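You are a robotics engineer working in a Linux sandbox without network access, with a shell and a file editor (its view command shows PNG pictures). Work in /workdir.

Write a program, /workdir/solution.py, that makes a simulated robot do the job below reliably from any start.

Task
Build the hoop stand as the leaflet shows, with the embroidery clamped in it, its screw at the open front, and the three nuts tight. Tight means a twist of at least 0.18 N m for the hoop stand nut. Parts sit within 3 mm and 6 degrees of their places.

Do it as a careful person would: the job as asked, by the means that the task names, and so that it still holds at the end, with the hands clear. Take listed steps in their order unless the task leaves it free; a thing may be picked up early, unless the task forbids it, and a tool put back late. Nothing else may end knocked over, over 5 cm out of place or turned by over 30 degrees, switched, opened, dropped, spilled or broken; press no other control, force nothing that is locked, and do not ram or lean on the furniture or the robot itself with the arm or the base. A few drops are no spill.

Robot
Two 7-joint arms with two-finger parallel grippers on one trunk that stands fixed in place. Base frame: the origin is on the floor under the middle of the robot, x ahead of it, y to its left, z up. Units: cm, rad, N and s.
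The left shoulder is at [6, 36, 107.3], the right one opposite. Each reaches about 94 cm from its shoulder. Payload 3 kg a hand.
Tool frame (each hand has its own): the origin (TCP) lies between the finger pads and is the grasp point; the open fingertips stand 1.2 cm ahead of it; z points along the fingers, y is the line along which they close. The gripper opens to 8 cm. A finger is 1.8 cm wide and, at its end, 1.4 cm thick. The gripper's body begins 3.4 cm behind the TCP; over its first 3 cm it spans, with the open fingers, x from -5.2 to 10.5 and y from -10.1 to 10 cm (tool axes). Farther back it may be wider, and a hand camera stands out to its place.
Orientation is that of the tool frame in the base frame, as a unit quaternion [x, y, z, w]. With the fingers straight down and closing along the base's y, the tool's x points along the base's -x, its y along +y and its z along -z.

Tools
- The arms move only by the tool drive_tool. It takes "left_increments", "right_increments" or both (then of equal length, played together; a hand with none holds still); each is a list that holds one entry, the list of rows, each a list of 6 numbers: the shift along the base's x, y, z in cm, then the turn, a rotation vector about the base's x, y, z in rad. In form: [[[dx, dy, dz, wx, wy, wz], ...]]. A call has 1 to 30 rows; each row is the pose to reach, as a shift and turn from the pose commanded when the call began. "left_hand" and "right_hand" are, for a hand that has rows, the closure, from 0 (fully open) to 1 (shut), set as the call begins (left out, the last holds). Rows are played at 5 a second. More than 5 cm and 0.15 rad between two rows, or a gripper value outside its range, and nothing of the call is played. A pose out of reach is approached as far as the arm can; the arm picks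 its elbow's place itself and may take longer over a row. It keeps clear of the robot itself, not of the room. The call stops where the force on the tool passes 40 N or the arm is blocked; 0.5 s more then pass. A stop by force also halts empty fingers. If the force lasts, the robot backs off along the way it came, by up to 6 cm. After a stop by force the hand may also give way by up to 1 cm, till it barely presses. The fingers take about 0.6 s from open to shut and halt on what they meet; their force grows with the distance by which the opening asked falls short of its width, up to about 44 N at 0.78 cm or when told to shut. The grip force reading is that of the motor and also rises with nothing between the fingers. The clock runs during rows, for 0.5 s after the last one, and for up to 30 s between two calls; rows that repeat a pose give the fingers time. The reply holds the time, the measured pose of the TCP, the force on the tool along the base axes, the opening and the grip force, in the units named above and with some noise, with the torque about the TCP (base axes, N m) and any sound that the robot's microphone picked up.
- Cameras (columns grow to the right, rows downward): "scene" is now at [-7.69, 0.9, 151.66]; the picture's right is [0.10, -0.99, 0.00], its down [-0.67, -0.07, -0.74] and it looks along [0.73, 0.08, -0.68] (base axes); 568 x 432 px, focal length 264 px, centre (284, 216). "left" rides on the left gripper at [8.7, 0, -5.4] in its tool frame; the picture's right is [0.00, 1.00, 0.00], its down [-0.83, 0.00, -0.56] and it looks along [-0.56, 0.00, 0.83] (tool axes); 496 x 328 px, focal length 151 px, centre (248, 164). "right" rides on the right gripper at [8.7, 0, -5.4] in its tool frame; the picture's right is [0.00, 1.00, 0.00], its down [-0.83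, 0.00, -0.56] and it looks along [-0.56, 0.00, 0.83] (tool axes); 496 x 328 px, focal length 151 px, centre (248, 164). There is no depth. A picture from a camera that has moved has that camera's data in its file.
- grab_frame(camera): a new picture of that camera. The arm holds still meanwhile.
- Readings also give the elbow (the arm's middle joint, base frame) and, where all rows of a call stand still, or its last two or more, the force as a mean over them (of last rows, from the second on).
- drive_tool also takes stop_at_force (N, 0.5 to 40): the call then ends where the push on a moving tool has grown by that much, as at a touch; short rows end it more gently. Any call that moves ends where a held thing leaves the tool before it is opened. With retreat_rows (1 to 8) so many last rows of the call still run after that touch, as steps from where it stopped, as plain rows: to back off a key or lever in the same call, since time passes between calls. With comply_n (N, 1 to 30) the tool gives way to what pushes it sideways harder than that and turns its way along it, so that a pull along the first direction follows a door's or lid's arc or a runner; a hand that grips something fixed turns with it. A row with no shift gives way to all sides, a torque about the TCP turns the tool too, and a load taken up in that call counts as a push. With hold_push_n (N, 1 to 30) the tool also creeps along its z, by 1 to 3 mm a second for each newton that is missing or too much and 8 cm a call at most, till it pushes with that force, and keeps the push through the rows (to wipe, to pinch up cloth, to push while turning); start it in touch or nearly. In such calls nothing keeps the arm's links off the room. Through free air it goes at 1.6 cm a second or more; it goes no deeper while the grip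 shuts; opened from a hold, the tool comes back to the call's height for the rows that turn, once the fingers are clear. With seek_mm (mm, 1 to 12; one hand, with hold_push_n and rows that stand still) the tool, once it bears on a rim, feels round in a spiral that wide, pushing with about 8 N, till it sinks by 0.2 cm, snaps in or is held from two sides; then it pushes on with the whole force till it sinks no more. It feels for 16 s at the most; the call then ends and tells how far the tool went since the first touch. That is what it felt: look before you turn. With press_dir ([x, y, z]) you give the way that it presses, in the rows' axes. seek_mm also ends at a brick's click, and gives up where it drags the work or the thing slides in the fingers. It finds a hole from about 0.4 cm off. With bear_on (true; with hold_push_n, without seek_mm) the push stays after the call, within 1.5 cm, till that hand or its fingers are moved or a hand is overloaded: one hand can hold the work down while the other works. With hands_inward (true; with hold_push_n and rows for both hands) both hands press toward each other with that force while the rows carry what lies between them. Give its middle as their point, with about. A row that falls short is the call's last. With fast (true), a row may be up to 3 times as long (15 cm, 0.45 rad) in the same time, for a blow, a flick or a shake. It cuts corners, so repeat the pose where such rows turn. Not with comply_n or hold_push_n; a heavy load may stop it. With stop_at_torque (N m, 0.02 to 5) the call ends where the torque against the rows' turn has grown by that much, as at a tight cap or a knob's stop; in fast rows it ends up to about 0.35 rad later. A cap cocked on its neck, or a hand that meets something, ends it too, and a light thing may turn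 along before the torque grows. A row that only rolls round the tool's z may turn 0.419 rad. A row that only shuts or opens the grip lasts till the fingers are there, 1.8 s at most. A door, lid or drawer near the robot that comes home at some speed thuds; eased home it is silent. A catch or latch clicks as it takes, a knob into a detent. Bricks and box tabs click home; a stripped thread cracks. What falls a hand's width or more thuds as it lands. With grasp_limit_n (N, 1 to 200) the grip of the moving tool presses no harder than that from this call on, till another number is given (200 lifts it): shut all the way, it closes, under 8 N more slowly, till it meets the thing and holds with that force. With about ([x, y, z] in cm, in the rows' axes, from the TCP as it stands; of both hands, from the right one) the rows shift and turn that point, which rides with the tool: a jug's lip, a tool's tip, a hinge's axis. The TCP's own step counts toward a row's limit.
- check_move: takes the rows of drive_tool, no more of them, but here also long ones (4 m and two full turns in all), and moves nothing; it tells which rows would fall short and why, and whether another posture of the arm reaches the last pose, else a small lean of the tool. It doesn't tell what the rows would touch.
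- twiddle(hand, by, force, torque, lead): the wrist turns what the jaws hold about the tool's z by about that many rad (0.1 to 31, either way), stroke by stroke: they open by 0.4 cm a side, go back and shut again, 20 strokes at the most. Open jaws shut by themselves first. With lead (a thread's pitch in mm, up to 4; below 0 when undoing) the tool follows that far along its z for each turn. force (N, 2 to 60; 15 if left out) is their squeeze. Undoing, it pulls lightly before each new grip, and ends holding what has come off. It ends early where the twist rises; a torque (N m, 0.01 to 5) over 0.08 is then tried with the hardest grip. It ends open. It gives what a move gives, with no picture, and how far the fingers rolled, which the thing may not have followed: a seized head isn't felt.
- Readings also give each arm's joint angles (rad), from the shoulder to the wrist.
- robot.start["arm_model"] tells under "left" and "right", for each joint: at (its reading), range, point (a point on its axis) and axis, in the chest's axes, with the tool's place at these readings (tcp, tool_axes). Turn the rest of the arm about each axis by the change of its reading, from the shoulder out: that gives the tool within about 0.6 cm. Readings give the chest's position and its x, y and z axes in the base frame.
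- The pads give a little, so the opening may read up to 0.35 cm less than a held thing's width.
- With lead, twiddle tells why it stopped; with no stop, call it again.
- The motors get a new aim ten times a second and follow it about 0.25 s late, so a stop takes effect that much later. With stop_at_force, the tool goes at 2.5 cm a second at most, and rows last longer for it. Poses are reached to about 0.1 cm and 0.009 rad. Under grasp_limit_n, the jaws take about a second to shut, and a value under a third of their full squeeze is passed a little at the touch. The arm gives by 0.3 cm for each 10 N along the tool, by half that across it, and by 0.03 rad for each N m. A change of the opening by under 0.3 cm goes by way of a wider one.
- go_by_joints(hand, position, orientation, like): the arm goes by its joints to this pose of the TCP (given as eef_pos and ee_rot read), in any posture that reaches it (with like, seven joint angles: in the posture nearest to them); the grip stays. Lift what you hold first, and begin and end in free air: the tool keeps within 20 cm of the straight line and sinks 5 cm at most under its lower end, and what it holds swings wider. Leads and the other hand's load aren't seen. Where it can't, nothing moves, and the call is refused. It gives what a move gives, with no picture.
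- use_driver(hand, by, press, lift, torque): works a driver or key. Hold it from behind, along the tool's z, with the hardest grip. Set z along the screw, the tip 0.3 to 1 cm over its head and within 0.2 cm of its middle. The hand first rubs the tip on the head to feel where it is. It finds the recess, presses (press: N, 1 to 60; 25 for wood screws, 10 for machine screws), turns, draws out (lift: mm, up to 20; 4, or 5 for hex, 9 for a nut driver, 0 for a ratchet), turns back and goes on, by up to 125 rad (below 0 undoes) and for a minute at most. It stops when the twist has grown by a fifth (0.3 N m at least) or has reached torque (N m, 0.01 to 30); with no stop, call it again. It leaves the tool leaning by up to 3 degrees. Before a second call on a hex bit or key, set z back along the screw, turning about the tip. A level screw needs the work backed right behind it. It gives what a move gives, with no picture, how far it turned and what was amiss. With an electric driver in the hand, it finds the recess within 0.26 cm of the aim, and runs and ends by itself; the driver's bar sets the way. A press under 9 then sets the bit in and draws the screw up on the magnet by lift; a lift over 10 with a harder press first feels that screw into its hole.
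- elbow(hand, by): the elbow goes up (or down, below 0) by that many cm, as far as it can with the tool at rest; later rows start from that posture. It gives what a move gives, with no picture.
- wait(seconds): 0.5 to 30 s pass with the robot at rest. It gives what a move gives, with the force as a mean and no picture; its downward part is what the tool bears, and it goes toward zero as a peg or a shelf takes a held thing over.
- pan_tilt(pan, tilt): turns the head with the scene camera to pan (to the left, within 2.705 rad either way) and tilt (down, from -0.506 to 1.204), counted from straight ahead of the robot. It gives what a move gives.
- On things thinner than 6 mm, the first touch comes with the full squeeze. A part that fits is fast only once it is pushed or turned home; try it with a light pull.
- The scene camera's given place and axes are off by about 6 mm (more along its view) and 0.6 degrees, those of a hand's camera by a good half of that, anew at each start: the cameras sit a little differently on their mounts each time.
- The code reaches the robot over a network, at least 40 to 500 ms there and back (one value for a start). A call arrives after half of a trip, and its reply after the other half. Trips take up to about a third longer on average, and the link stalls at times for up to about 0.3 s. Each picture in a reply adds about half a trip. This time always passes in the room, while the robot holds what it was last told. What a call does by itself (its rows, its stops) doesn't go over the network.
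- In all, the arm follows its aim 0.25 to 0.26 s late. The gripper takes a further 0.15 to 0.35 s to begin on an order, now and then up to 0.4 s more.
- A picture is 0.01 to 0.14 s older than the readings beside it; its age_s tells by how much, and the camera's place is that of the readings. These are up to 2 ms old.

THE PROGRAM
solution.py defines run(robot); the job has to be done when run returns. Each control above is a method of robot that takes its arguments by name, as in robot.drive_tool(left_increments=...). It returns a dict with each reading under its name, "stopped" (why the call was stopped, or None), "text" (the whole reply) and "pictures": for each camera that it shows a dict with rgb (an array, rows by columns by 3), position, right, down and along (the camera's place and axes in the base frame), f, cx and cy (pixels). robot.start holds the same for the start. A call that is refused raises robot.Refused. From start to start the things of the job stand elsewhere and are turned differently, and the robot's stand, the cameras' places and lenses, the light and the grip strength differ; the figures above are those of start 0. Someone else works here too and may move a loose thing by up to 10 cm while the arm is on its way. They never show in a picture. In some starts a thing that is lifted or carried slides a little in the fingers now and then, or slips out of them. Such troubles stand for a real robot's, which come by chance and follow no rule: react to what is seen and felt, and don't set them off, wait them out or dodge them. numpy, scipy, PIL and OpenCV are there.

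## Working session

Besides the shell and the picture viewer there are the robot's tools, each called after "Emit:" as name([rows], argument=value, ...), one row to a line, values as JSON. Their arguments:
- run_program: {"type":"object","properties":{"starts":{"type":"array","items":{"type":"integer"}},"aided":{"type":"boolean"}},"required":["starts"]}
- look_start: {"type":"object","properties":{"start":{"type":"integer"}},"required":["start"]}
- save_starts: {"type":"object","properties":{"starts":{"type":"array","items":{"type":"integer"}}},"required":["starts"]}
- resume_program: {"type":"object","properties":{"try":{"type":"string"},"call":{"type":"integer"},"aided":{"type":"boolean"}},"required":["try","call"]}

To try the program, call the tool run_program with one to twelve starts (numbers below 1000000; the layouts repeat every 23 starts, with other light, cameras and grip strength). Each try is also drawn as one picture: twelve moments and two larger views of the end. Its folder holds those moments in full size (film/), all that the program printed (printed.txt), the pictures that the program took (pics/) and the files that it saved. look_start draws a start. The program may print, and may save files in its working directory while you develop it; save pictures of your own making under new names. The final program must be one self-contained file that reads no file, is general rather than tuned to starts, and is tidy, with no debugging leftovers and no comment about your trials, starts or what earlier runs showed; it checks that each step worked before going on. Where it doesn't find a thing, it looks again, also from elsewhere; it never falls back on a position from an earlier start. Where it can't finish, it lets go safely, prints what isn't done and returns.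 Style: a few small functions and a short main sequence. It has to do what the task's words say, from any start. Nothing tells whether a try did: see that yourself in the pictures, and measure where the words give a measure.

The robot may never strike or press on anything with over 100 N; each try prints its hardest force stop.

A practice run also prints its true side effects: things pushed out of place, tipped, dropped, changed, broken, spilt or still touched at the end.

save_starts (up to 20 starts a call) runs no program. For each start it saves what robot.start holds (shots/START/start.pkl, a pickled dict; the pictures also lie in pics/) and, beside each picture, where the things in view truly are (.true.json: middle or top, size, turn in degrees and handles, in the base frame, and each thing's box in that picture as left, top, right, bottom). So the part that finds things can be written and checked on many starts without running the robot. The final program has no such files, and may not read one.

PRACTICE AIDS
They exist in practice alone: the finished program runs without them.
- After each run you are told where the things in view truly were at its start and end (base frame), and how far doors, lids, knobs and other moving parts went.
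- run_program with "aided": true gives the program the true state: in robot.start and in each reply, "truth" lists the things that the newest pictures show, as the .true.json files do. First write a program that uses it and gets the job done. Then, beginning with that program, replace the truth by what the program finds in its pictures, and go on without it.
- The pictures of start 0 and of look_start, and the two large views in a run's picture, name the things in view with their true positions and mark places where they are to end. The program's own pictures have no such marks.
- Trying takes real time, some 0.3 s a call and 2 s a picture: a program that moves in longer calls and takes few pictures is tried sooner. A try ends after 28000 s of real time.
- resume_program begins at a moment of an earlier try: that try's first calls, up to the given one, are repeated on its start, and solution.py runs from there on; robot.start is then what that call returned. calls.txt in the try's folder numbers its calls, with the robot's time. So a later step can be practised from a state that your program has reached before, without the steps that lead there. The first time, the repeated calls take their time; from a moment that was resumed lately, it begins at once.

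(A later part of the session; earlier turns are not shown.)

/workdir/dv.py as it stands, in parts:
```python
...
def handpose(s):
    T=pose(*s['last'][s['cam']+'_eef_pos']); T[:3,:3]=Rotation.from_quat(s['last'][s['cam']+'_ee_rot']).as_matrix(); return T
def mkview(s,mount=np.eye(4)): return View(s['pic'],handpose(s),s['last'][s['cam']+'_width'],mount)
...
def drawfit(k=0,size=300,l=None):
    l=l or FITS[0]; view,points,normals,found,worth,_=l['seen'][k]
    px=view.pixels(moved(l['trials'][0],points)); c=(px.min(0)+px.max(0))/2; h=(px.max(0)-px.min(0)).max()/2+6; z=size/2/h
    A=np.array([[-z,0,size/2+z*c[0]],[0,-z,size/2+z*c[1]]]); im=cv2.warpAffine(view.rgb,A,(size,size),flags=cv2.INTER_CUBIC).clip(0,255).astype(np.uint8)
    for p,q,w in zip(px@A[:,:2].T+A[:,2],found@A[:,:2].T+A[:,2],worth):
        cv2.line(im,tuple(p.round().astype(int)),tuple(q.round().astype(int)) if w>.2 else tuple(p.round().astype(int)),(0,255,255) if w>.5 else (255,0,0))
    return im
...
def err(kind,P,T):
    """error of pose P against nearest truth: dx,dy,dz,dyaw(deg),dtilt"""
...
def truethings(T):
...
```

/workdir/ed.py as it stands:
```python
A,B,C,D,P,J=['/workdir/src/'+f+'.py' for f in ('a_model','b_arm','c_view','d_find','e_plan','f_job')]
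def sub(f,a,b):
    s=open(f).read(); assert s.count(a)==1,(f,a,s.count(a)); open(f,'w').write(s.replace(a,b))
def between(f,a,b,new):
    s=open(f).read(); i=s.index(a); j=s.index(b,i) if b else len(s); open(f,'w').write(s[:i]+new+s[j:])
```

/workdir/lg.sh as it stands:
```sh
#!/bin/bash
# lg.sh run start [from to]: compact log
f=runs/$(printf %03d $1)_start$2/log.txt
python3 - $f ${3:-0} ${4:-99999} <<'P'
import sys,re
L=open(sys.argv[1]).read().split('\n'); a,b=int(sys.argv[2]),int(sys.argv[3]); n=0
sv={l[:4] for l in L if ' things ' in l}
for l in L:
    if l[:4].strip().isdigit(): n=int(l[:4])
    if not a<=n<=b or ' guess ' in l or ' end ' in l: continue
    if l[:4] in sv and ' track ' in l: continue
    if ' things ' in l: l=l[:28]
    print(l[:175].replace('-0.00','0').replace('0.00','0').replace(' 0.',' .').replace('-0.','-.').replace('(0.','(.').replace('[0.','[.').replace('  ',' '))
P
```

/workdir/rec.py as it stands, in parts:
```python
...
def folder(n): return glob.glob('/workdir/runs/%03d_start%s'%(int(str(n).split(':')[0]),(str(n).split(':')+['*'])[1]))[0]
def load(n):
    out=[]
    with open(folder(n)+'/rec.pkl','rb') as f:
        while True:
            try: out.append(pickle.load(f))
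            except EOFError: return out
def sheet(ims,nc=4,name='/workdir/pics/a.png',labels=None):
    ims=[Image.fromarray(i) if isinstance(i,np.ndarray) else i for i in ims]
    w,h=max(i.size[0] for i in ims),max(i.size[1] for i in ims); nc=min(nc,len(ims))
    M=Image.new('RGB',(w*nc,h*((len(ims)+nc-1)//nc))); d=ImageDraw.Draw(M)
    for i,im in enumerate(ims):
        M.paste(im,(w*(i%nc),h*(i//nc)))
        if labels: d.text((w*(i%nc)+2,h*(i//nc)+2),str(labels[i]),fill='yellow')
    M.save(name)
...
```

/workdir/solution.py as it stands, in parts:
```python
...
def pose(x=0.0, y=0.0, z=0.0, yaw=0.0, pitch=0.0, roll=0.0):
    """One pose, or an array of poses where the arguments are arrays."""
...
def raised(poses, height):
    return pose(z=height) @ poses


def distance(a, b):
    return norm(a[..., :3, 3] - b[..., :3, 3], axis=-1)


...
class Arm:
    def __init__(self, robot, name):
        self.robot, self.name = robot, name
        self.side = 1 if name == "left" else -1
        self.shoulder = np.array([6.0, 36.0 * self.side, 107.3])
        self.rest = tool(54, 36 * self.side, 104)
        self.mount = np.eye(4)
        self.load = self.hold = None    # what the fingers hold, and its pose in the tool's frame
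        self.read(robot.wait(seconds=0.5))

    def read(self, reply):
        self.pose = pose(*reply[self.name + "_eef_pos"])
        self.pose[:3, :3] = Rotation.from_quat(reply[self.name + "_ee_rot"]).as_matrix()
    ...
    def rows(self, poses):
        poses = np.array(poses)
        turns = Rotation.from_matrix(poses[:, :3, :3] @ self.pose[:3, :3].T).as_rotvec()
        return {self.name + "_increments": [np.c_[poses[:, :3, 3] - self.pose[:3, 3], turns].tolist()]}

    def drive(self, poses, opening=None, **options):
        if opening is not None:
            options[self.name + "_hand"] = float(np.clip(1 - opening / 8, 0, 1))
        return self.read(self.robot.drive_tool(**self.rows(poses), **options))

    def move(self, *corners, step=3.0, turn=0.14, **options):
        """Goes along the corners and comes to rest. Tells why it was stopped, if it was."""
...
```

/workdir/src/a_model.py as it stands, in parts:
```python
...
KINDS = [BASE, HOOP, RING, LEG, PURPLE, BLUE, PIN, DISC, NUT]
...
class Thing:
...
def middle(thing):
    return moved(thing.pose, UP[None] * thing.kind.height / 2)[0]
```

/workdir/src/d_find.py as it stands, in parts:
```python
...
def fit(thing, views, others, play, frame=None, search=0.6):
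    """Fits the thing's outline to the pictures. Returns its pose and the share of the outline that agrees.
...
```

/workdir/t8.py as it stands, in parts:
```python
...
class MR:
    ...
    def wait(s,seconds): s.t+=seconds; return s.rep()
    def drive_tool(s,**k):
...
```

```bash
cd /workdir && cat > ins.py <<'E'
import sys,re,glob,numpy as np
from collections import defaultdict
import matplotlib; matplotlib.use('Agg'); import matplotlib.pyplot as plt
D=defaultdict(list)
for f in sorted(glob.glob('runs/%s_start*/log.txt'%sys.argv[1])):
    o=None
    for l in open(f):
        m=re.search(r' (over|down) ([a-z ]+) \[(.*?)\] f \[(.*?)\].*TRUE-rel\((\S+) (\S+) (\S+) y(\S+) t(\S+)\)',l)
        if not m: continue
        d=np.array(m[3].split(),float); t=np.array([m[5],m[6],m[7]],float)
        if m[1]=='over': o=(d,t)
        elif o is not None:
            D[m[2].split()[-1]].append((*(o[1][:2]),*d,float(m[9]))); o=None
fig,ax=plt.subplots(1,len(D),figsize=(3.2*len(D),3.2))
for a,(k,v) in zip(ax,D.items()):
    v=np.array(v); a.scatter(v[:,0],v[:,1],c=v[:,4],s=12,cmap='jet'); a.set_title(k); a.set_xlim(-.6,.6); a.set_ylim(-.6,.6); a.grid()
    print(k,len(v),'down lateral rms',np.sqrt((v[:,2:4]**2).mean(0)))
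plt.tight_layout(); plt.savefig('pics/a.png',dpi=80)
E
python3 ins.py 022
```

```text
Traceback (most recent call last):
  File "/workdir/ins.py", line 3, in <module>
    import matplotlib; matplotlib.use('Agg'); import matplotlib.pyplot as plt
    ^^^^^^^^^^^^^^^^^
ModuleNotFoundError: No module named 'matplotlib'
```

```bash
cd /workdir && cat > ins.py <<'E'
import sys,re,glob,numpy as np
from collections import defaultdict
D=defaultdict(list)
for f in sorted(glob.glob('runs/%s_start*/log.txt'%sys.argv[1])):
    o=None
    for l in open(f):
        m=re.search(r' (over|down) ([a-z ]+) \[(.*?)\] f \[(.*?)\].*TRUE-rel\((\S+) (\S+) (\S+) y(\S+) t(\S+)\)',l)
        if not m: continue
        d=np.array(m[3].split(),float); t=np.array([m[5],m[6],m[7]],float)
        if m[1]=='over': o=(d,t)
        elif o is not None:
            D[m[2].split()[-1]].append((np.hypot(*o[1][:2]),d[2],np.hypot(*d[:2]),float(m[8]),float(m[9]))); o=None
for k,v in D.items():
    v=np.array(v); print(k,len(v),'lateral err after down rms %.3f'%np.sqrt((v[:,2]**2).mean()))
    for lo,hi in((0,.08),(.08,.13),(.13,.18),(.18,.25),(.25,.35)):
        s=v[(v[:,0]>=lo)&(v[:,0]<hi)]; print('  ',lo,hi,' '.join('%.1f'%z for z in sorted(s[:,1]))[:150])
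E
python3 ins.py 022; grep -h "settle\|over" runs/022_start*/log.txt | python3 -c "
import sys,re,numpy as np
S=[list(map(int,re.search(r'((?: +\d+)+) *$',l).group(1).split())) for l in sys.stdin if re.search(r'(\) | settle)( +\d+)+ *$',l)]
for k in range(4): v=np.array([s[k] for s in S if len(s)>k]); print(k,len(v),np.percentile(v,[10,50,90]))"
```

```text
pin 261 lateral err after down rms 0.080
   0 0.08 0.0 0.0 0.0 0.1 0.1 0.9 1.0 1.2 1.2 1.3 1.4 1.4 1.4 1.4 1.5 1.5 1.5 1.5
   0.08 0.13 -0.0 0.1 0.1 0.1 0.1 0.8 1.3 1.4 1.4 1.4 1.4 1.4 1.4 1.5 1.5 1.5 1.5 1.5 1.5 1.5 1.5
   0.13 0.18 -0.0 0.0 0.1 0.1 0.1 0.1 0.5 1.2 1.2 1.2 1.2 1.4 1.4 1.4 1.4 1.4 1.4 1.4 1.4 1.5 1.5 1.5 1.5 1.5 1.5 1.5 1.5 1.5 1.5 1.5 1.5 1.5 1.5 1.5 1.5 1.5 1.5
   0.18 0.25 -0.0 0.1 0.9 1.0 1.2 1.2 1.2 1.2 1.2 1.4 1.4 1.4 1.4 1.4 1.4 1.4 1.4 1.4 1.4 1.4 1.4 1.4 1.5 1.5 1.5 1.5 1.5 1.5 1.5 1.5 1.5 1.5 1.5 1.5 1.5 1.5 1.5 1
   0.25 0.35 0.0 0.0 0.7 1.4 1.4 1.4 1.4 1.4 1.4 1.4 1.4 1.5 1.5 1.5 1.5 1.5 1.5 1.5 1.5 1.5 1.5 1.5 1.5 1.5 1.5 1.5 1.5 1.5 1.5 1.5 1.5 1.5 1.5 1.5 1.5 1.5 1.5 1.
reel 21 lateral err after down rms 0.089
   0 0.08 -0.0 2.4
   0.08 0.13 -0.1 -0.0 -0.0 0.0 0.0 2.3 3.6 3.8 5.0
   0.13 0.18 4.8
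   0.18 0.25 1.2 1.6 3.8 5.0
   0.25 0.35 3.2
leg 69 lateral err after down rms 0.092
   0 0.08 -0.0 -0.0 -0.0 -0.0 1.1 1.1 1.2 1.4
   0.08 0.13 -0.0 0.0 0.0 0.0 1.1 1.1 1.2 1.4
   0.13 0.18 0.0 0.0 0.0 0.0 1.1 1.2 1.2 1.3 1.3 1.3 1.3 1.3
   0.18 0.25 -0.0 -0.0 0.0 1.1 1.2 1.2 1.3 1.3 1.3 1.3 1.3 1.3 1.3
   0.25 0.35 1.1 1.2 1.2 1.3 1.3 1.3 1.3 1.3 1.3 1.4 1.4
ring 10 lateral err after down rms 0.072
   0 0.08 -0.1
   0.08 0.13 
   0.13 0.18 -0.0
   0.18 0.25 2.8 3.9
   0.25 0.35 3.9
hoop 1 lateral err after down rms 0.051
   0 0.08 
   0.08 0.13 
   0.13 0.18 
   0.18 0.25 -0.1
   0.25 0.35 
0 442 [ 4.  8. 16.]
1 406 [ 4.   7.  12.5]
2 357 [ 4.  7. 12.]
3 320 [ 3.9  8.  12. ]
```

```bash
cd /workdir && cat > x1.py <<'E'

def run(robot):
    np.set_printoptions(suppress=True, precision=2, linewidth=200)
    a=Arm(robot,'right'); p0=a.pose.copy()
    def show(tag):
        print(tag,np.round(100*(a.pose-p0)[:3,3]).astype(int),np.round(1000*Rotation.from_matrix(a.pose[:3,:3]@p0[:3,:3].T).as_rotvec()).astype(int),end='; ')
    def rel(rows,**k): a.read(robot.drive_tool(right_increments=[[list(r)+[0,0,0] for r in rows]],**k))
    for i in range(3): a.read(robot.wait(seconds=1)); show('w')
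    print()
    for i in range(5): rel([(0,0,0)]*2); show('z')
    print()
    for i in range(6): s=(-1)**i; rel([(0,0,s*k*.25) for k in range(1,5)]+[(0,0,s)]); show('ud')
    print()
    for i in range(6): s=(-1)**i; rel([(0,0,s*k*.25) for k in range(1,5)]+[(0,0,s)],stop_at_force=8); show('udf')
    print()
    for i in range(8): rel([(.03,0,0)]*2); show('x')
    print()
    for i in range(8): rel([(-.03,0,0)]*2); show('-x')
    print()
    for i in range(3): a.read(robot.wait(seconds=1)); show('w')
E
cat src/[a-e]*.py x1.py | grep -vE '^\s*DBG(FIT)?\(' > solution.py
```

```text
(no output)
```

Emit:
resume_program(try="022_start37", call=117)

```text
start 37: the program ran to its end; ended at 324 s after 40 calls; force stops 0; side effects: hst pin is still touched; picture: runs/023_start37/film.png
truly, at the start (base frame, cm): hoop stand base middle [88.7, -7.5, 76.0], turned -90.0 degrees; walnut leg middle [70.5, 26.0, 81.6], turned -90.0 degrees; walnut leg middle [70.5, 21.0, 81.6], turned -90.0 degrees; walnut leg middle [70.5, 16.0, 81.6], turned -90.0 degrees; hoop seat ring middle [84.1, 22.2, 77.0], turned -94.0 degrees; beaded embroidery hoop middle [87.2, -32.5, 75.7], turned -90.0 degrees; walnut clamp disc middle [70.5, 9.3, 76.0], turned -90.0 degrees; walnut clamp disc middle [70.5, 2.7, 76.0], turned -90.0 degrees; walnut clamp disc middle [70.5, -3.9, 76.0], turned -90.0 degrees; brass spool pin middle [70.5, -26.7, 78.1], turned -90.0 degrees; purple nylon reel middle [77.1, -11.2, 76.9], turned 82.0 degrees; brass spool pin middle [70.5, -30.7, 78.1], turned -90.0 degrees; blue nylon reel middle [65.8, -36.6, 76.9], turned 52.0 degrees; hoop stand nut middle [70.5, -10.3, 75.7], turned -90.0 degrees; hoop stand nut middle [70.5, -15.9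, 75.7], turned -90.0 degrees; hoop stand nut middle [70.5, -21.5, 75.7], turned -90.0 degrees
truly, at the end (base frame, cm): hoop stand base middle [82.4, -12.9, 76.0], turned -91.0 degrees; walnut leg middle [70.5, 26.0, 81.6], turned -90.0 degrees; walnut leg middle [70.5, 21.0, 81.6], turned -90.0 degrees; walnut leg middle [70.5, 16.0, 81.6], turned -90.0 degrees; hoop seat ring middle [84.1, 22.2, 77.0], turned -94.0 degrees; beaded embroidery hoop middle [87.2, -32.5, 75.7], turned -90.0 degrees; walnut clamp disc middle [70.5, 9.3, 76.0], turned -90.0 degrees; walnut clamp disc middle [70.5, 2.7, 76.0], turned -90.0 degrees; walnut clamp disc middle [70.5, -3.9, 76.0], turned -90.0 degrees; brass spool pin middle [89.2, -4.0, 78.6], turned 29.0 degrees; purple nylon reel middle [86.5, -30.7, 77.1], turned 81.0 degrees; brass spool pin middle [88.6, -22.2, 81.6], turned -76.0 degrees; blue nylon reel middle [65.8, -36.6, 76.9], turned 52.0 degrees; hoop stand nut middle [70.5, -10.3, 75.7], turned -90.0 degrees; hoop stand nut middle [70.5, -15.9, 75.7], turned -90.0 degrees; hoop stand nut middle [70.5, -21.5, 75.7], turned -90.0 degrees
w [0 0 0] [0 0 0]; w [0 0 0] [1 2 2]; w [0 0 0] [1 2 2]; 
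z [0 0 0] [1 2 2]; z [0 0 0] [0 0 0]; z [0 0 0] [0 0 0]; z [0 0 0] [1 2 2]; z [0 0 0] [0 0 0]; 
ud [ -9 -12  92] [0 0 0]; ud [-13 -11 -11] [0 0 0]; ud [-10 -12  95] [0 0 0]; ud [-13 -10  -2] [0 0 0]; ud [-11  -8  97] [0 0 0]; ud [-11  -9  -1] [0 0 0]; 
udf [ -9 -10  99] [0 0 0]; udf [-10  -3  -7] [0 0 0]; udf [-16 -15  94] [1 2 2]; udf [-17  -8  -3] [0 0 0]; udf [-10 -13  99] [0 0 0]; udf [-12 -12  -5] [0 0 0]; 
x [-12 -12  -3] [0 0 0]; x [-12 -12  -4] [1 2 2]; x [-12 -12  -4] [0 0 0]; x [  0 -12  -4] [0 0 0]; x [  0 -12  -3] [0 0 0]; x [  8 -14  -7] [1 2 2]; x [  8 -14  -7] [0 0 0]; x [  8 -14  -7] [0 0 0]; 
-x [  8 -14  -7] [0 0 0]; -x [  8 -13  -7] [1 2 2]; -x [  8 -14  -7] [0 0 0]; -x [  8 -13  -7] [1 2 2]; -x [-1 -1 -5] [0 0 0]; -x [ 0 -1 -5] [0 0 0]; -x [ 0 -1 -4] [1 2 2]; -x [-9 -9 -6] [1 2 2]; 
w [-9 -9 -6] [1 2 2]; w [-9 -9 -6] [0 0 0]; w [-9 -9 -6] [1 2 2];
```

```bash
cd /workdir && ./lg.sh 22 23 1060 2000 | cut -c1-150 | tail -22; ./lg.sh 22 35 0 2000 | grep -A22 "step seat ring" | head -24| cut -c1-150
```

```text
1072 2077s p147 track base [77.05 2.72 75.00] moved .01 sup .87 err(-.05 .02 0 y-0 t0)
1072 2077s p147 hold seat ring sup .28 -> .31 shift [.07 0 .02] rot [.07 .92 .04] old err(.21 -.11 -.04 y3 t1) new err(.13 -.09 -.05 y3 t0)
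1077 2085s p147 over seat ring [.05 .03 4.18] f [-.4 -.9 -.4] w 1.56 TRUE-rel(-.18 .20 4.12 y-3 t-0) 10 11 12 6
1079 2088s p147 down seat ring [.08 .03 3.92] f [-.1 -.2 -1.1] w 1.55 TRUE-rel(-.18 .20 3.92 y-3 t-0) 
1085 2096s p147 over seat ring [-.17 .07 4.32] f [-.6 -1. -.7] w 1.55 TRUE-rel(-.50 .29 4.33 y-4 t-0) 18 7 11 9
1087 2099s p147 down seat ring [.03 0 3.95] f [. .5 1.1] w 1.55 TRUE-rel(-.30 .24 3.92 y-4 t-0) 
1093 2108s p147 over seat ring [.23 0 4.17] f [ .2 -.5 -.5] w 1.55 TRUE-rel(-.10 .19 4.12 y-4 t-0) 7 11 7 10
1095 2110s p147 down seat ring [.05 0 3.94] f [ . -.2 -.3] w 1.58 TRUE-rel(-.19 .14 3.92 y-4 t-0) 
1101 2118s p147 over seat ring [-.13 .25 4.23] f [ .5 .3 -1. ] w 1.58 TRUE-rel(-.40 .49 4.23 y-4 t-0) 5 5 6 5
1103 2122s p147 down seat ring [-.04 .05 3.93] f [ .1 .4 -.3] w 1.58 TRUE-rel(-.35 .29 3.92 y-4 t-0) 
1106 2126s p147 over seat ring [.06 -.21 4.22] f [-.2 .2 -1.3] w 1.58 TRUE-rel(-.20 -.01 4.23 y-4 t1) 4 3
1108 2130s p147 down seat ring [-.06 .06 2.81] f [-.8 -.1 .4] w 1.57 TRUE-rel(-.35 .39 3.23 y-4 t8) 
1110 2134s p147 over seat ring [-.12 -.16 4.27] f [-1.4 -.1 -.9] w 1.56 TRUE-rel(-.40 .09 4.53 y-4 t6) 3
1112 2138s p147 down seat ring [.04 -.04 2.79] f [.6 . .9] w 1.6 TRUE-rel(-.26 .24 3.23 y-4 t8) 
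1115 2143s p147 over seat ring [.12 .16 4.27] f [-.2 -.2 -.3] w 1.53 TRUE-rel(-.20 .39 4.53 y-4 t6) 15 3
1118 2151s p147 down seat ring [-.05 -.05 1.54] f [-.3 -.3 .7] w 1.57 TRUE-rel(-.25 .33 2.53 y-5 t9) 
1121 2156s p148 track base [77.05 2.72 75.00] moved 0 sup .91 err(-.05 .02 0 y-0 t0)
1121 2156s p148 track seat ring [74.90 2.76 85.01] moved .10 sup .17 err(.05 -.77 -2.21 y4 t-8)
1121 2156s p148 placed seat ring seen [0 0 0] TRUE-rel(-.18 .90 2.23 y-3 t10)
Looking again: the seat ring is not in its place
Not done: a seat ring is not built in; a hoop is not built in; a disc is not built in; a disc is not built in; a disc is not built in; a nut is not bu

 536  907s p82 step seat ring [-2.07 0 10] -----------
 536  907s p82 plan left [81.65 38.09 76.96 .17 .03 -.03] [75.75 10.97 86.39 -.95 0 0] 1.97
 538  913s p83 track seat ring [80.36 45.04 75.36] moved .06 sup .72 err(.08 -.06 .03 y-0 t-1)
 543  921s p83 held gripped seat ring w 1.63 err(.23 .03 .06 y-2 t-1) elbow [ 37. 44. 113.] settle 6 3
 545  924s p84 held lifted seat ring w 1.59 err(.23 .06 .03 y-2 t-1) elbow [ 36. 44. 116.] settle 
 547  929s p85 track base [79.54 15.46 74.99] moved .01 sup .76 err(.04 .06 -.01 y0 t0)
 547  929s p85 hold seat ring sup .23 -> .42 shift [.04 -.07 .11] rot [-.13 .45 -.77] old err(.12 -.15 .05 y-2 t-1) new err(-.02 -.07 -.04 y-1 t-1)
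 552  935s p85 over seat ring [-.07 -.02 4.17] f [-.5 -1. -.6] w 1.59 TRUE-rel(-.22 .31 4.12 y2 t1) 5 14 8 9
 555  941s p85 down seat ring [-.10 .05 1.72] f [-.4 .2 1.8] w 1.63 TRUE-rel(-.41 .20 2.82 y3 t8) 
 558  946s p86 track base [79.55 15.44 74.99] moved .02 sup .92 err(.05 .04 -.01 y0 t0)
 558  946s p86 track seat ring [81.41 14.85 85.07] moved .31 sup .17 err(.30 -.02 -2.66 y-2 t-8)
 558  946s p86 placed seat ring seen [0 0 0] TRUE-rel(-.42 -.19 2.72 y2 t9)
Looking again: the seat ring is not in its place
 588 1012s p100 things 16 b
 588 1012s p100 plan left [65.61 29.31 76.65 -.79 0 0] [65.61 29.31 91.65 0 0 0] 1.98
 588 1012s p100 plan left [65.63 16.13 76.86 -.52 -.30 0] [65.63 16.13 91.86 -.26 -.30 0] 1.90
 588 1012s p100 plan left [65.62 22.72 76.65 -.52 0 0] [65.62 22.72 91.65 -.26 0 0] 1.99
 588 1012s p100 plan right [65.60 4.08 76.50 1.31 0 0] [65.60 4.08 91.50 .52 0 0] 1.97
 588 1012s p100 plan right [65.60 -1.54 76.50 .79 0 0] [65.60 -1.54 91.50 .52 0 0] 1.99
 588 1012s p100 plan right [65.60 9.68 76.71 .52 -.30 0] [65.60 9.68 91.71 .52 -.30 0] 1.88
 588 1012s p100 step seat ring [-2.07 0 10] -----------
Looking again: no seat ring is in sight and within reach
 620 1089s p114 things 16 b
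 620 1089s p114 plan left [65.62 29.33 76.65 -.79 0 0] [65.62 29.33 91.65 0 0 0] 1.98
```

```bash
cd /workdir && ./lg.sh 22 31 0 2000 | grep -B7 "stand is not" | head -9| cut -c1-150;  ./lg.sh 22 44 0 2000 | grep -B7 "stand is not" | head -18| cut -c1-150; for s in 30 37; do ./lg.sh 22 $s | grep -B2 STOP | cut -c1-130; done
```

```text
 979 1758s p134 slide [133.4 133.4 133.4] None
 979 1758s p134 step hoop [-2.07 0 10.97] -----------
 979 1758s p134 plan right [81.56 -31.03 76.61 -1.04 0 0] [73.42 -5.79 87.56 -1.12 0 0] 1.92
 982 1779s p135 track hoop [87.75 -27.38 75.01] moved .06 sup .69 err(-.05 .12 .01 y0 t0)
 986 1786s p135 held gripped hoop w .57 err(.10 -.12 .02 y-2 t0) elbow [ 38. -38. 114.] settle 3
 988 1790s p136 held lifted hoop w .57 err(.10 -.19 0 y-2 t0) elbow [ 37. -39. 118.] settle 
 990 1794s p137 track base [81.68 -2.71 74.99] moved .32 sup .42 err(-.32 .09 -.01 y-0 t0)
Looking again: the stand is not where it was
--
 437  822s p80 step disc [6.73 0 12.35] -----------
 437  822s p80 plan left [65.47 11.15 76.92 -.26 -.45 0] [85.02 6.43 88.66 .01 -.45 0] 1.53
 441  833s p81 track disc [65.40 11.14 75.60] moved .07 sup .90 err(-.10 .04 .04 y0 t0)
 445  840s p81 held gripped disc w 3.44 err(-.03 -.03 -.06 y0 t-2) elbow [ 33. 31. 125.] settle 2
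 447  843s p82 held lifted disc w 3.44 err(-.07 -.01 -.08 y0 t-2) elbow [ 30. 33. 129.] settle 
 449  848s p83 track base [78.22 6.54 74.99] moved .21 sup .04 err(-.08 .24 -.01 y1 t0)
 449  848s p83 track hoop [77.14 6.23 85.95] moved .90 sup .22 err(.84 .14 .05 y3 t0)
Looking again: the stand is not where it was
--
 486  928s p98 step disc [6.73 0 12.35] -----------
 486  928s p98 plan left [65.57 11.15 76.92 -.26 -.45 0] [85.00 6.47 88.67 .02 -.45 0] 1.54
 490  942s p99 track disc [65.47 11.14 75.60] moved .10 sup .90 err(-.13 .04 .04 y0 t0)
 498  953s p99 held gripped disc w 3.42 err(-.11 .02 -.03 y0 t-1) elbow [ 22. 11. 121.] settle 6 8 8 4
 500  956s p100 held lifted disc w 3.42 err(-.07 .07 -.05 y0 t-1) elbow [ 20. 12. 125.] settle 
 502  960s p101 track base [78.42 6.49 75.00] moved .19 sup .12 err(.12 .19 0 y0 t0)
 502  960s p101 track hoop [77.15 6.21 85.97] moved .96 sup .19 err(.85 .12 .07 y6 t0)
Looking again: the stand is not where it was
--
 449  848s p66 down pin [-.11 .11 .02] f [.7 . . ] w .54 TRUE-rel(-.10 .16 0 y-0 t1) 
 463 NOTE stops so far: 1
 463 STOP stopped in row 12 (left hand): the arm was blocked (forearm on something outside); the commanded pose is now the measure
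Looking again: the left hand did not get through
 476 NOTE stops so far: 2
 476 STOP stopped in row 13 (left hand): the arm was blocked (forearm on something outside); the commanded pose is now the measure
Looking again: the left hand did not get through
 489 NOTE stops so far: 3
 489 STOP stopped in row 13 (left hand): the arm was blocked (forearm on something outside); the commanded pose is now the measure
 808 1407s p104 down pin [-.08 -.10 -.03] f [ .4 -.2 -.4] w .5 TRUE-rel(.01 -.12 0 y-0 t-0) 
 812 NOTE stops so far: 1
 812 STOP stopped in row 10 (left hand): the arm was blocked; the commanded pose is now the measured one
Looking again: the left hand did not get through
 814 NOTE stops so far: 2
 814 STOP stopped in row 6 (left hand): the arm was blocked; the commanded pose is now the measured one
```

```bash
cd /workdir && cat rec.py | head -40; python3 - <<'E'
from dv import *
ims=[load('22:23')[147],load('22:35')[85],load('22:31')[137],load('22:44')[83]]
im=np.vstack([np.hstack([s['pic']['rgb'] for s in ims[i:i+2]]) for i in (0,2)])
cv2.imwrite('pics/a.png',cv2.resize(im,None,fx=1.3,fy=1.3)[...,::-1])
E
```

```text
import pickle,sys,glob
import numpy as np
from PIL import Image, ImageDraw
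def folder(n): return glob.glob('/workdir/runs/%03d_start%s'%(int(str(n).split(':')[0]),(str(n).split(':')+['*'])[1]))[0]
def load(n):
    out=[]
    with open(folder(n)+'/rec.pkl','rb') as f:
        while True:
            try: out.append(pickle.load(f))
            except EOFError: return out
def sheet(ims,nc=4,name='/workdir/pics/a.png',labels=None):
    ims=[Image.fromarray(i) if isinstance(i,np.ndarray) else i for i in ims]
    w,h=max(i.size[0] for i in ims),max(i.size[1] for i in ims); nc=min(nc,len(ims))
    M=Image.new('RGB',(w*nc,h*((len(ims)+nc-1)//nc))); d=ImageDraw.Draw(M)
    for i,im in enumerate(ims):
        M.paste(im,(w*(i%nc),h*(i//nc)))
        if labels: d.text((w*(i%nc)+2,h*(i//nc)+2),str(labels[i]),fill='yellow')
    M.save(name)
if __name__=='__main__':
    S=load(sys.argv[1]); ks=eval('np.r_[%s]'%sys.argv[2]); z=float(sys.argv[3]) if len(sys.argv)>3 else 1; nc=int(sys.argv[4]) if len(sys.argv)>4 else 3
    sheet([Image.fromarray(S[k]['pic']['rgb']).rotate(180).resize((int(496*z),int(328*z)),Image.LANCZOS) for k in ks],nc,labels=[f"{k} n{S[k]['n']} {S[k]['cam']} {S[k]['tag']}" for k in ks])
```

View /workdir/pics/a.png

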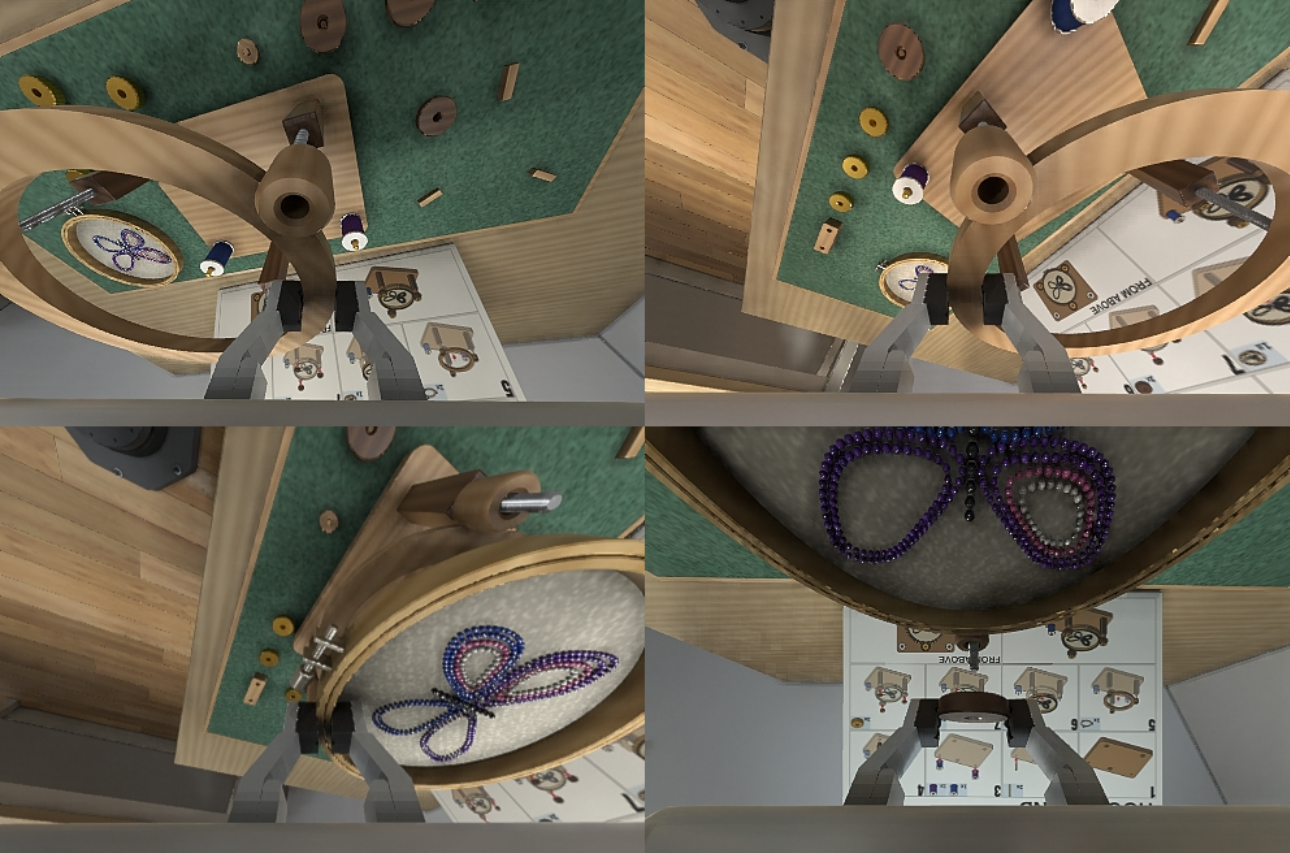

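```bash
cd /workdir && python3 - <<'E'
from ed import *
sub(B,"""        self.read(robot.wait(seconds=0.5))

""","""        self.read(robot.wait(seconds=0.5))
        self.aim = self.pose            # the pose that the robot was last told

""")
sub(B,"""        turns = Rotation.from_matrix(poses[:, :3, :3] @ self.pose[:3, :3].T).as_rotvec()
        return {self.name + "_increments": [np.c_[poses[:, :3, 3] - self.pose[:3, 3], turns].tolist()]}
""","""        turns = Rotation.from_matrix(poses[:, :3, :3] @ self.aim[:3, :3].T).as_rotvec()
        return {self.name + "_increments": [np.c_[poses[:, :3, 3] - self.aim[:3, 3], turns].tolist()]}
""")
sub(B,"""        return self.read(self.robot.drive_tool(**self.rows(poses), **options))
""","""        stopped = self.read(self.robot.drive_tool(**self.rows(poses), **options))
        trust = 0.0 if stopped or distance(self.pose, poses[-1]) > 0.4 else 0.75
        self.aim = trust * poses[-1] + (1 - trust) * self.pose
        return stopped
""")
E
cat > x1.py <<'E'

def run(robot):
    np.set_printoptions(suppress=True, precision=2, linewidth=200)
    a=Arm(robot,'right')
    c=pose(.24+.08,.08+.08,-3.0)@a.pose   # seated pose guess
    a.move(raised(c,2.5)); a.move(raised(c,2.2)); a.move(raised(c,2.0))
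    def line(p,z0,z1,step): return [raised(p,z) for z in np.linspace(z0,z1,int(abs(z1-z0)/step)+2)[1:]]
    first=True
    for name,opt in (('f8',dict(stop_at_force=8)),('f14',dict(stop_at_force=14)),('c2',dict(stop_at_force=10,comply_n=2))):
        for off in ((0,0),(.1,0),(-.1,0),(0,.15),(0,-.15),(.2,0),(-.2,0),(0,.25),(0,-.25),(.32,0),(-.32,0)):
            p=pose(*off)@c
            a.move(raised(p,2.1),step=.3)
            try: st=a.drive(line(p,2.1,-.05,.12),**opt)
            except robot.Refused as e: print(e); break
            if st and first: print(st); first=False
            d=(a.pose-p)[:3,3]
            print(name,off,'end',d,'f',a.force,'ST'*bool(st))
            if d[2]<.6:
                a.aim=a.pose
                c=pose(*(d[:2]+a.force[:2]/60))@p
            a.move(raised(a.pose,2.2-d[2]),step=.3)
E
cat src/[a-e]*.py x1.py | grep -vE '^\s*DBG(FIT)?\(' > solution.py
```

```text
(no output)
```

Emit:
resume_program(try="022_start37", call=117)

```text
start 37: the program ran to its end; ended at 506 s after 103 calls; force stops 0; side effects: hst pin is still touched; picture: runs/024_start37/film.png
truly, at the start (base frame, cm): hoop stand base middle [88.7, -7.5, 76.0], turned -90.0 degrees; walnut leg middle [70.5, 26.0, 81.6], turned -90.0 degrees; walnut leg middle [70.5, 21.0, 81.6], turned -90.0 degrees; walnut leg middle [70.5, 16.0, 81.6], turned -90.0 degrees; hoop seat ring middle [84.1, 22.2, 77.0], turned -94.0 degrees; beaded embroidery hoop middle [87.2, -32.5, 75.7], turned -90.0 degrees; walnut clamp disc middle [70.5, 9.3, 76.0], turned -90.0 degrees; walnut clamp disc middle [70.5, 2.7, 76.0], turned -90.0 degrees; walnut clamp disc middle [70.5, -3.9, 76.0], turned -90.0 degrees; brass spool pin middle [70.5, -26.7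, 78.1], turned -90.0 degrees; purple nylon reel middle [77.1, -11.2, 76.9], turned 82.0 degrees; brass spool pin middle [70.5, -30.7, 78.1], turned -90.0 degrees; blue nylon reel middle [65.8, -36.6, 76.9], turned 52.0 degrees; hoop stand nut middle [70.5, -10.3, 75.7], turned -90.0 degrees; hoop stand nut middle [70.5, -15.9, 75.7], turned -90.0 degrees; hoop stand nut middle [70.5, -21.5, 75.7], turned -90.0 degrees
truly, at the end (base frame, cm): hoop stand base middle [82.5, -12.8, 76.0], turned -90.0 degrees; walnut leg middle [70.5, 26.0, 81.6], turned -90.0 degrees; walnut leg middle [70.5, 21.0, 81.6], turned -90.0 degrees; walnut leg middle [70.5, 16.0, 81.6], turned -90.0 degrees; hoop seat ring middle [84.1, 22.3, 77.0], turned -94.0 degrees; beaded embroidery hoop middle [87.2, -32.5, 75.7], turned -90.0 degrees; walnut clamp disc middle [70.5, 9.3, 76.0], turned -90.0 degrees; walnut clamp disc middle [70.5, 2.7, 76.0], turned -90.0 degrees; walnut clamp disc middle [70.5, -3.9, 76.0], turned -90.0 degrees; brass spool pin middle [89.1, -3.8, 78.6], turned 30.0 degrees; purple nylon reel middle [86.5, -30.7, 77.1], turned 81.0 degrees; brass spool pin middle [89.0, -21.7, 80.8], turned -77.0 degrees; blue nylon reel middle [65.8, -36.6, 76.9], turned 52.0 degrees; hoop stand nut middle [70.5, -10.3, 75.7], turned -90.0 degrees; hoop stand nut middle [70.5, -15.9, 75.7], turned -90.0 degrees; hoop stand nut middle [70.5, -21.5, 75.7], turned -90.0 degrees
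f8 (0, 0) end [-0.08 -0.06  0.01] f [-0.3  0.1  1. ] 
stopped in row 18 (right hand): the force on the tool changed by as much as was asked; the commanded pose now lies on the row's line, as far along as the tool got
f8 (0.1, 0) end [ 0.05  0.03 -0.01] f [-0.8 -0.5  0. ] ST
f8 (-0.1, 0) end [ 0.04 -0.02 -0.01] f [-0.7  0.   1.8] 
f8 (0, 0.15) end [-0.04 -0.08  0.  ] f [ 0.2 -2.4  1.1] 
f8 (0, -0.15) end [0.05 0.08 1.43] f [ 0.  -0.2  0.3] ST
f8 (0.2, 0) end [ 0.02 -0.01  1.45] f [-0.5  1.   0.6] ST
f8 (-0.2, 0) end [-0.04  0.03  1.45] f [0.2 0.7 1.2] ST
f8 (0, 0.25) end [ 0.02 -0.1   1.29] f [-0.1 -0.7 -0.5] ST
f8 (0, -0.25) end [0.01 0.03 1.46] f [0.5 0.9 0.1] ST
f8 (0.32, 0) end [0.04 0.   1.44] f [-0.3 -0.2  0.8] ST
f8 (-0.32, 0) end [ 0.04 -0.06  1.45] f [-0.4  0.1 -0.6] ST
f14 (0, 0) end [-0.05  0.05  0.  ] f [ 0.1 -0.6  0.4] 
f14 (0.1, 0) end [-0.   -0.04  0.02] f [-0.3  1.9  0.6] 
f14 (-0.1, 0) end [ 0.04  0.05 -0.01] f [-0.7 -0.3  2.1] 
f14 (0, 0.15) end [-0.04 -0.05  0.  ] f [ 1.1 -3.4  0.9] 
f14 (0, -0.15) end [0.03 0.02 1.43] f [ 0.8 -0.2  1.2] ST
f14 (0.2, 0) end [-0.01  0.02 -0.02] f [-1.3  1.8  0.9] 
f14 (-0.2, 0) end [ 0.05 -0.01  1.44] f [-0.2 -0.4  0.5] ST
f14 (0, 0.25) end [ 0.07 -0.01  1.46] f [-0.7  0.4  1.6] ST
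f14 (0, -0.25) end [-0.04  0.01  1.44] f [0.3 0.1 1.2] ST
f14 (0.32, 0) end [-0.04 -0.01  1.23] f [-0.1  0.4  0.7] ST
f14 (-0.32, 0) end [0.11 0.01 1.44] f [-0.3 -0.1  0.9] ST
c2 (0, 0) end [-0.05  0.03  1.43] f [ 0.  -0.2  1.6] ST
c2 (0.1, 0) end [0.06 0.05 1.44] f [ 0.6 -0.2  0.2] ST
c2 (-0.1, 0) end [0.03 0.01 1.43] f [-0.8  0.6  1.4] ST
c2 (0, 0.15) end [0.09 0.01 1.43] f [-0.4 -0.6  1.7] ST
c2 (0, -0.15) end [-0.03  0.    1.45] f [-1.2 -1.   1.4] ST
c2 (0.2, 0) end [ 0.1   0.06 -0.05] f [-0.1 -0.1  1.9] 
c2 (-0.2, 0) end [-0.03 -0.02  1.42] f [-0.4  0.8  0.7] ST
c2 (0, 0.25) end [0.03 0.   1.43] f [-0.9 -0.1  2.1] ST
c2 (0, -0.25) end [ 0.05 -0.01  1.45] f [ 0.6  0.  -0.5] ST
c2 (0.32, 0) end [-0.01  0.03  1.46] f [-0.3  0.9  1.9] ST
c2 (-0.32, 0) end [-0.03 -0.04  1.42] f [-0.2  1.   2. ] ST
```

```bash
cd /workdir && export OMP_NUM_THREADS=1 && cat > t10.py <<'E'
from dv import *
import dv
def notes(n):
    out=[]
    with open(folder(n)+'/notes.pkl','rb') as f:
        while True:
            try: out.append(pickle.load(f))
            except EOFError: return out
def holds(run,starts,names,what=('hold',)):
    for st in starts:
        n='%d:%d'%(run,st); S=load(n)
        for d in notes(n):
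            if d['kind'] in names and d['what'] in what:
                s=S[d['k']]; kind,=[k for k in KINDS if k.name==d['kind']]
                H=handpose(s); th=Thing(kind,H@d['hold']); T=truethings(s['truth'])
                yield n,d,mkview(s,d['mount']),H,th,[t for t in T if not(t.kind is kind and norm(middle(t)-middle(th))<2)],s['truth']
ST=[23,24,25,30,31,35,37,44]
if __name__=='__main__':
    ims=[]
    for n,d,v,H,th,oth,T in holds(22,ST,['seat ring','hoop'],('hold','grip')):
        P,sup=fit(th,[v],oth,(.1,.05,.1,.05,.05,.02),H,.8)
        print(n,d['k'],d['what'],th.kind.name,err(th.kind,th.pose,T).round(2),'->',err(th.kind,P,T).round(2),'%.2f'%sup)
        if d['what']=='hold': ims.append(drawfit(size=500))
    sheet(ims,3)
E
python3 t10.py
```

```text
22:23 146 grip seat ring [ 0.24  0.1  -0.06  3.38  0.34] -> [-0.15 -0.04 -0.07  0.16  0.14] 0.62
22:23 147 hold seat ring [ 0.21 -0.11 -0.04  2.64  0.59] -> [-0.15  0.04 -0.05 -0.4   0.51] 0.59
22:31 132 grip seat ring [-0.07 -0.02 -0.01 -0.22  0.03] -> [-0.14 -0.09  0.    0.23  0.02] 0.49
22:31 133 hold seat ring [-0.   -0.03 -0.07 -0.31 -0.68] -> [-0.07 -0.06 -0.07 -0.   -0.56] 0.54
22:31 136 grip hoop [ 0.1  -0.12  0.02 -2.26  0.  ] -> [-0.07  0.11 -0.01  0.51  0.26] 0.56
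22:31 138 hold hoop [ 0.18 -0.17 -0.01 -2.41  0.11] -> [ 0.11 -0.23 -0.14 -1.78  0.68] 0.43
22:31 154 grip hoop [ 0.17 -0.13  0.01 -2.39  0.21] -> [-0.01  0.14 -0.01  0.24  0.28] 0.54
22:31 156 hold hoop [ 0.09 -0.19  0.05 -2.8  -0.73] -> [ 0.02 -0.22 -0.05 -1.88 -0.23] 0.42
22:35 84 grip seat ring [ 0.23  0.03  0.06 -2.23 -0.99] -> [-0.05 -0.09  0.06 -0.16 -0.48] 0.57
22:35 85 hold seat ring [ 0.12 -0.15  0.05 -1.62 -0.84] -> [-0.12  0.12  0.06  0.52 -0.14] 0.55
22:44 74 grip seat ring [ 0.01  0.02 -0.25 -0.89  0.39] -> [-0.1   0.05 -0.22 -0.82  0.34] 0.52
22:44 75 hold seat ring [ 0.    0.05 -0.08  0.02  0.26] -> [-0.06  0.13 -0.05  0.28  0.36] 0.54
22:44 78 grip hoop [-0.22 -0.08 -0.03  2.    0.18] -> [-0.22 -0.07  0.04  1.9   0.57] 0.40
22:44 79 hold hoop [-0.04  0.16 -0.    2.07 -0.67] -> [-0.13  0.22 -0.03  2.84  0.43] 0.53
```

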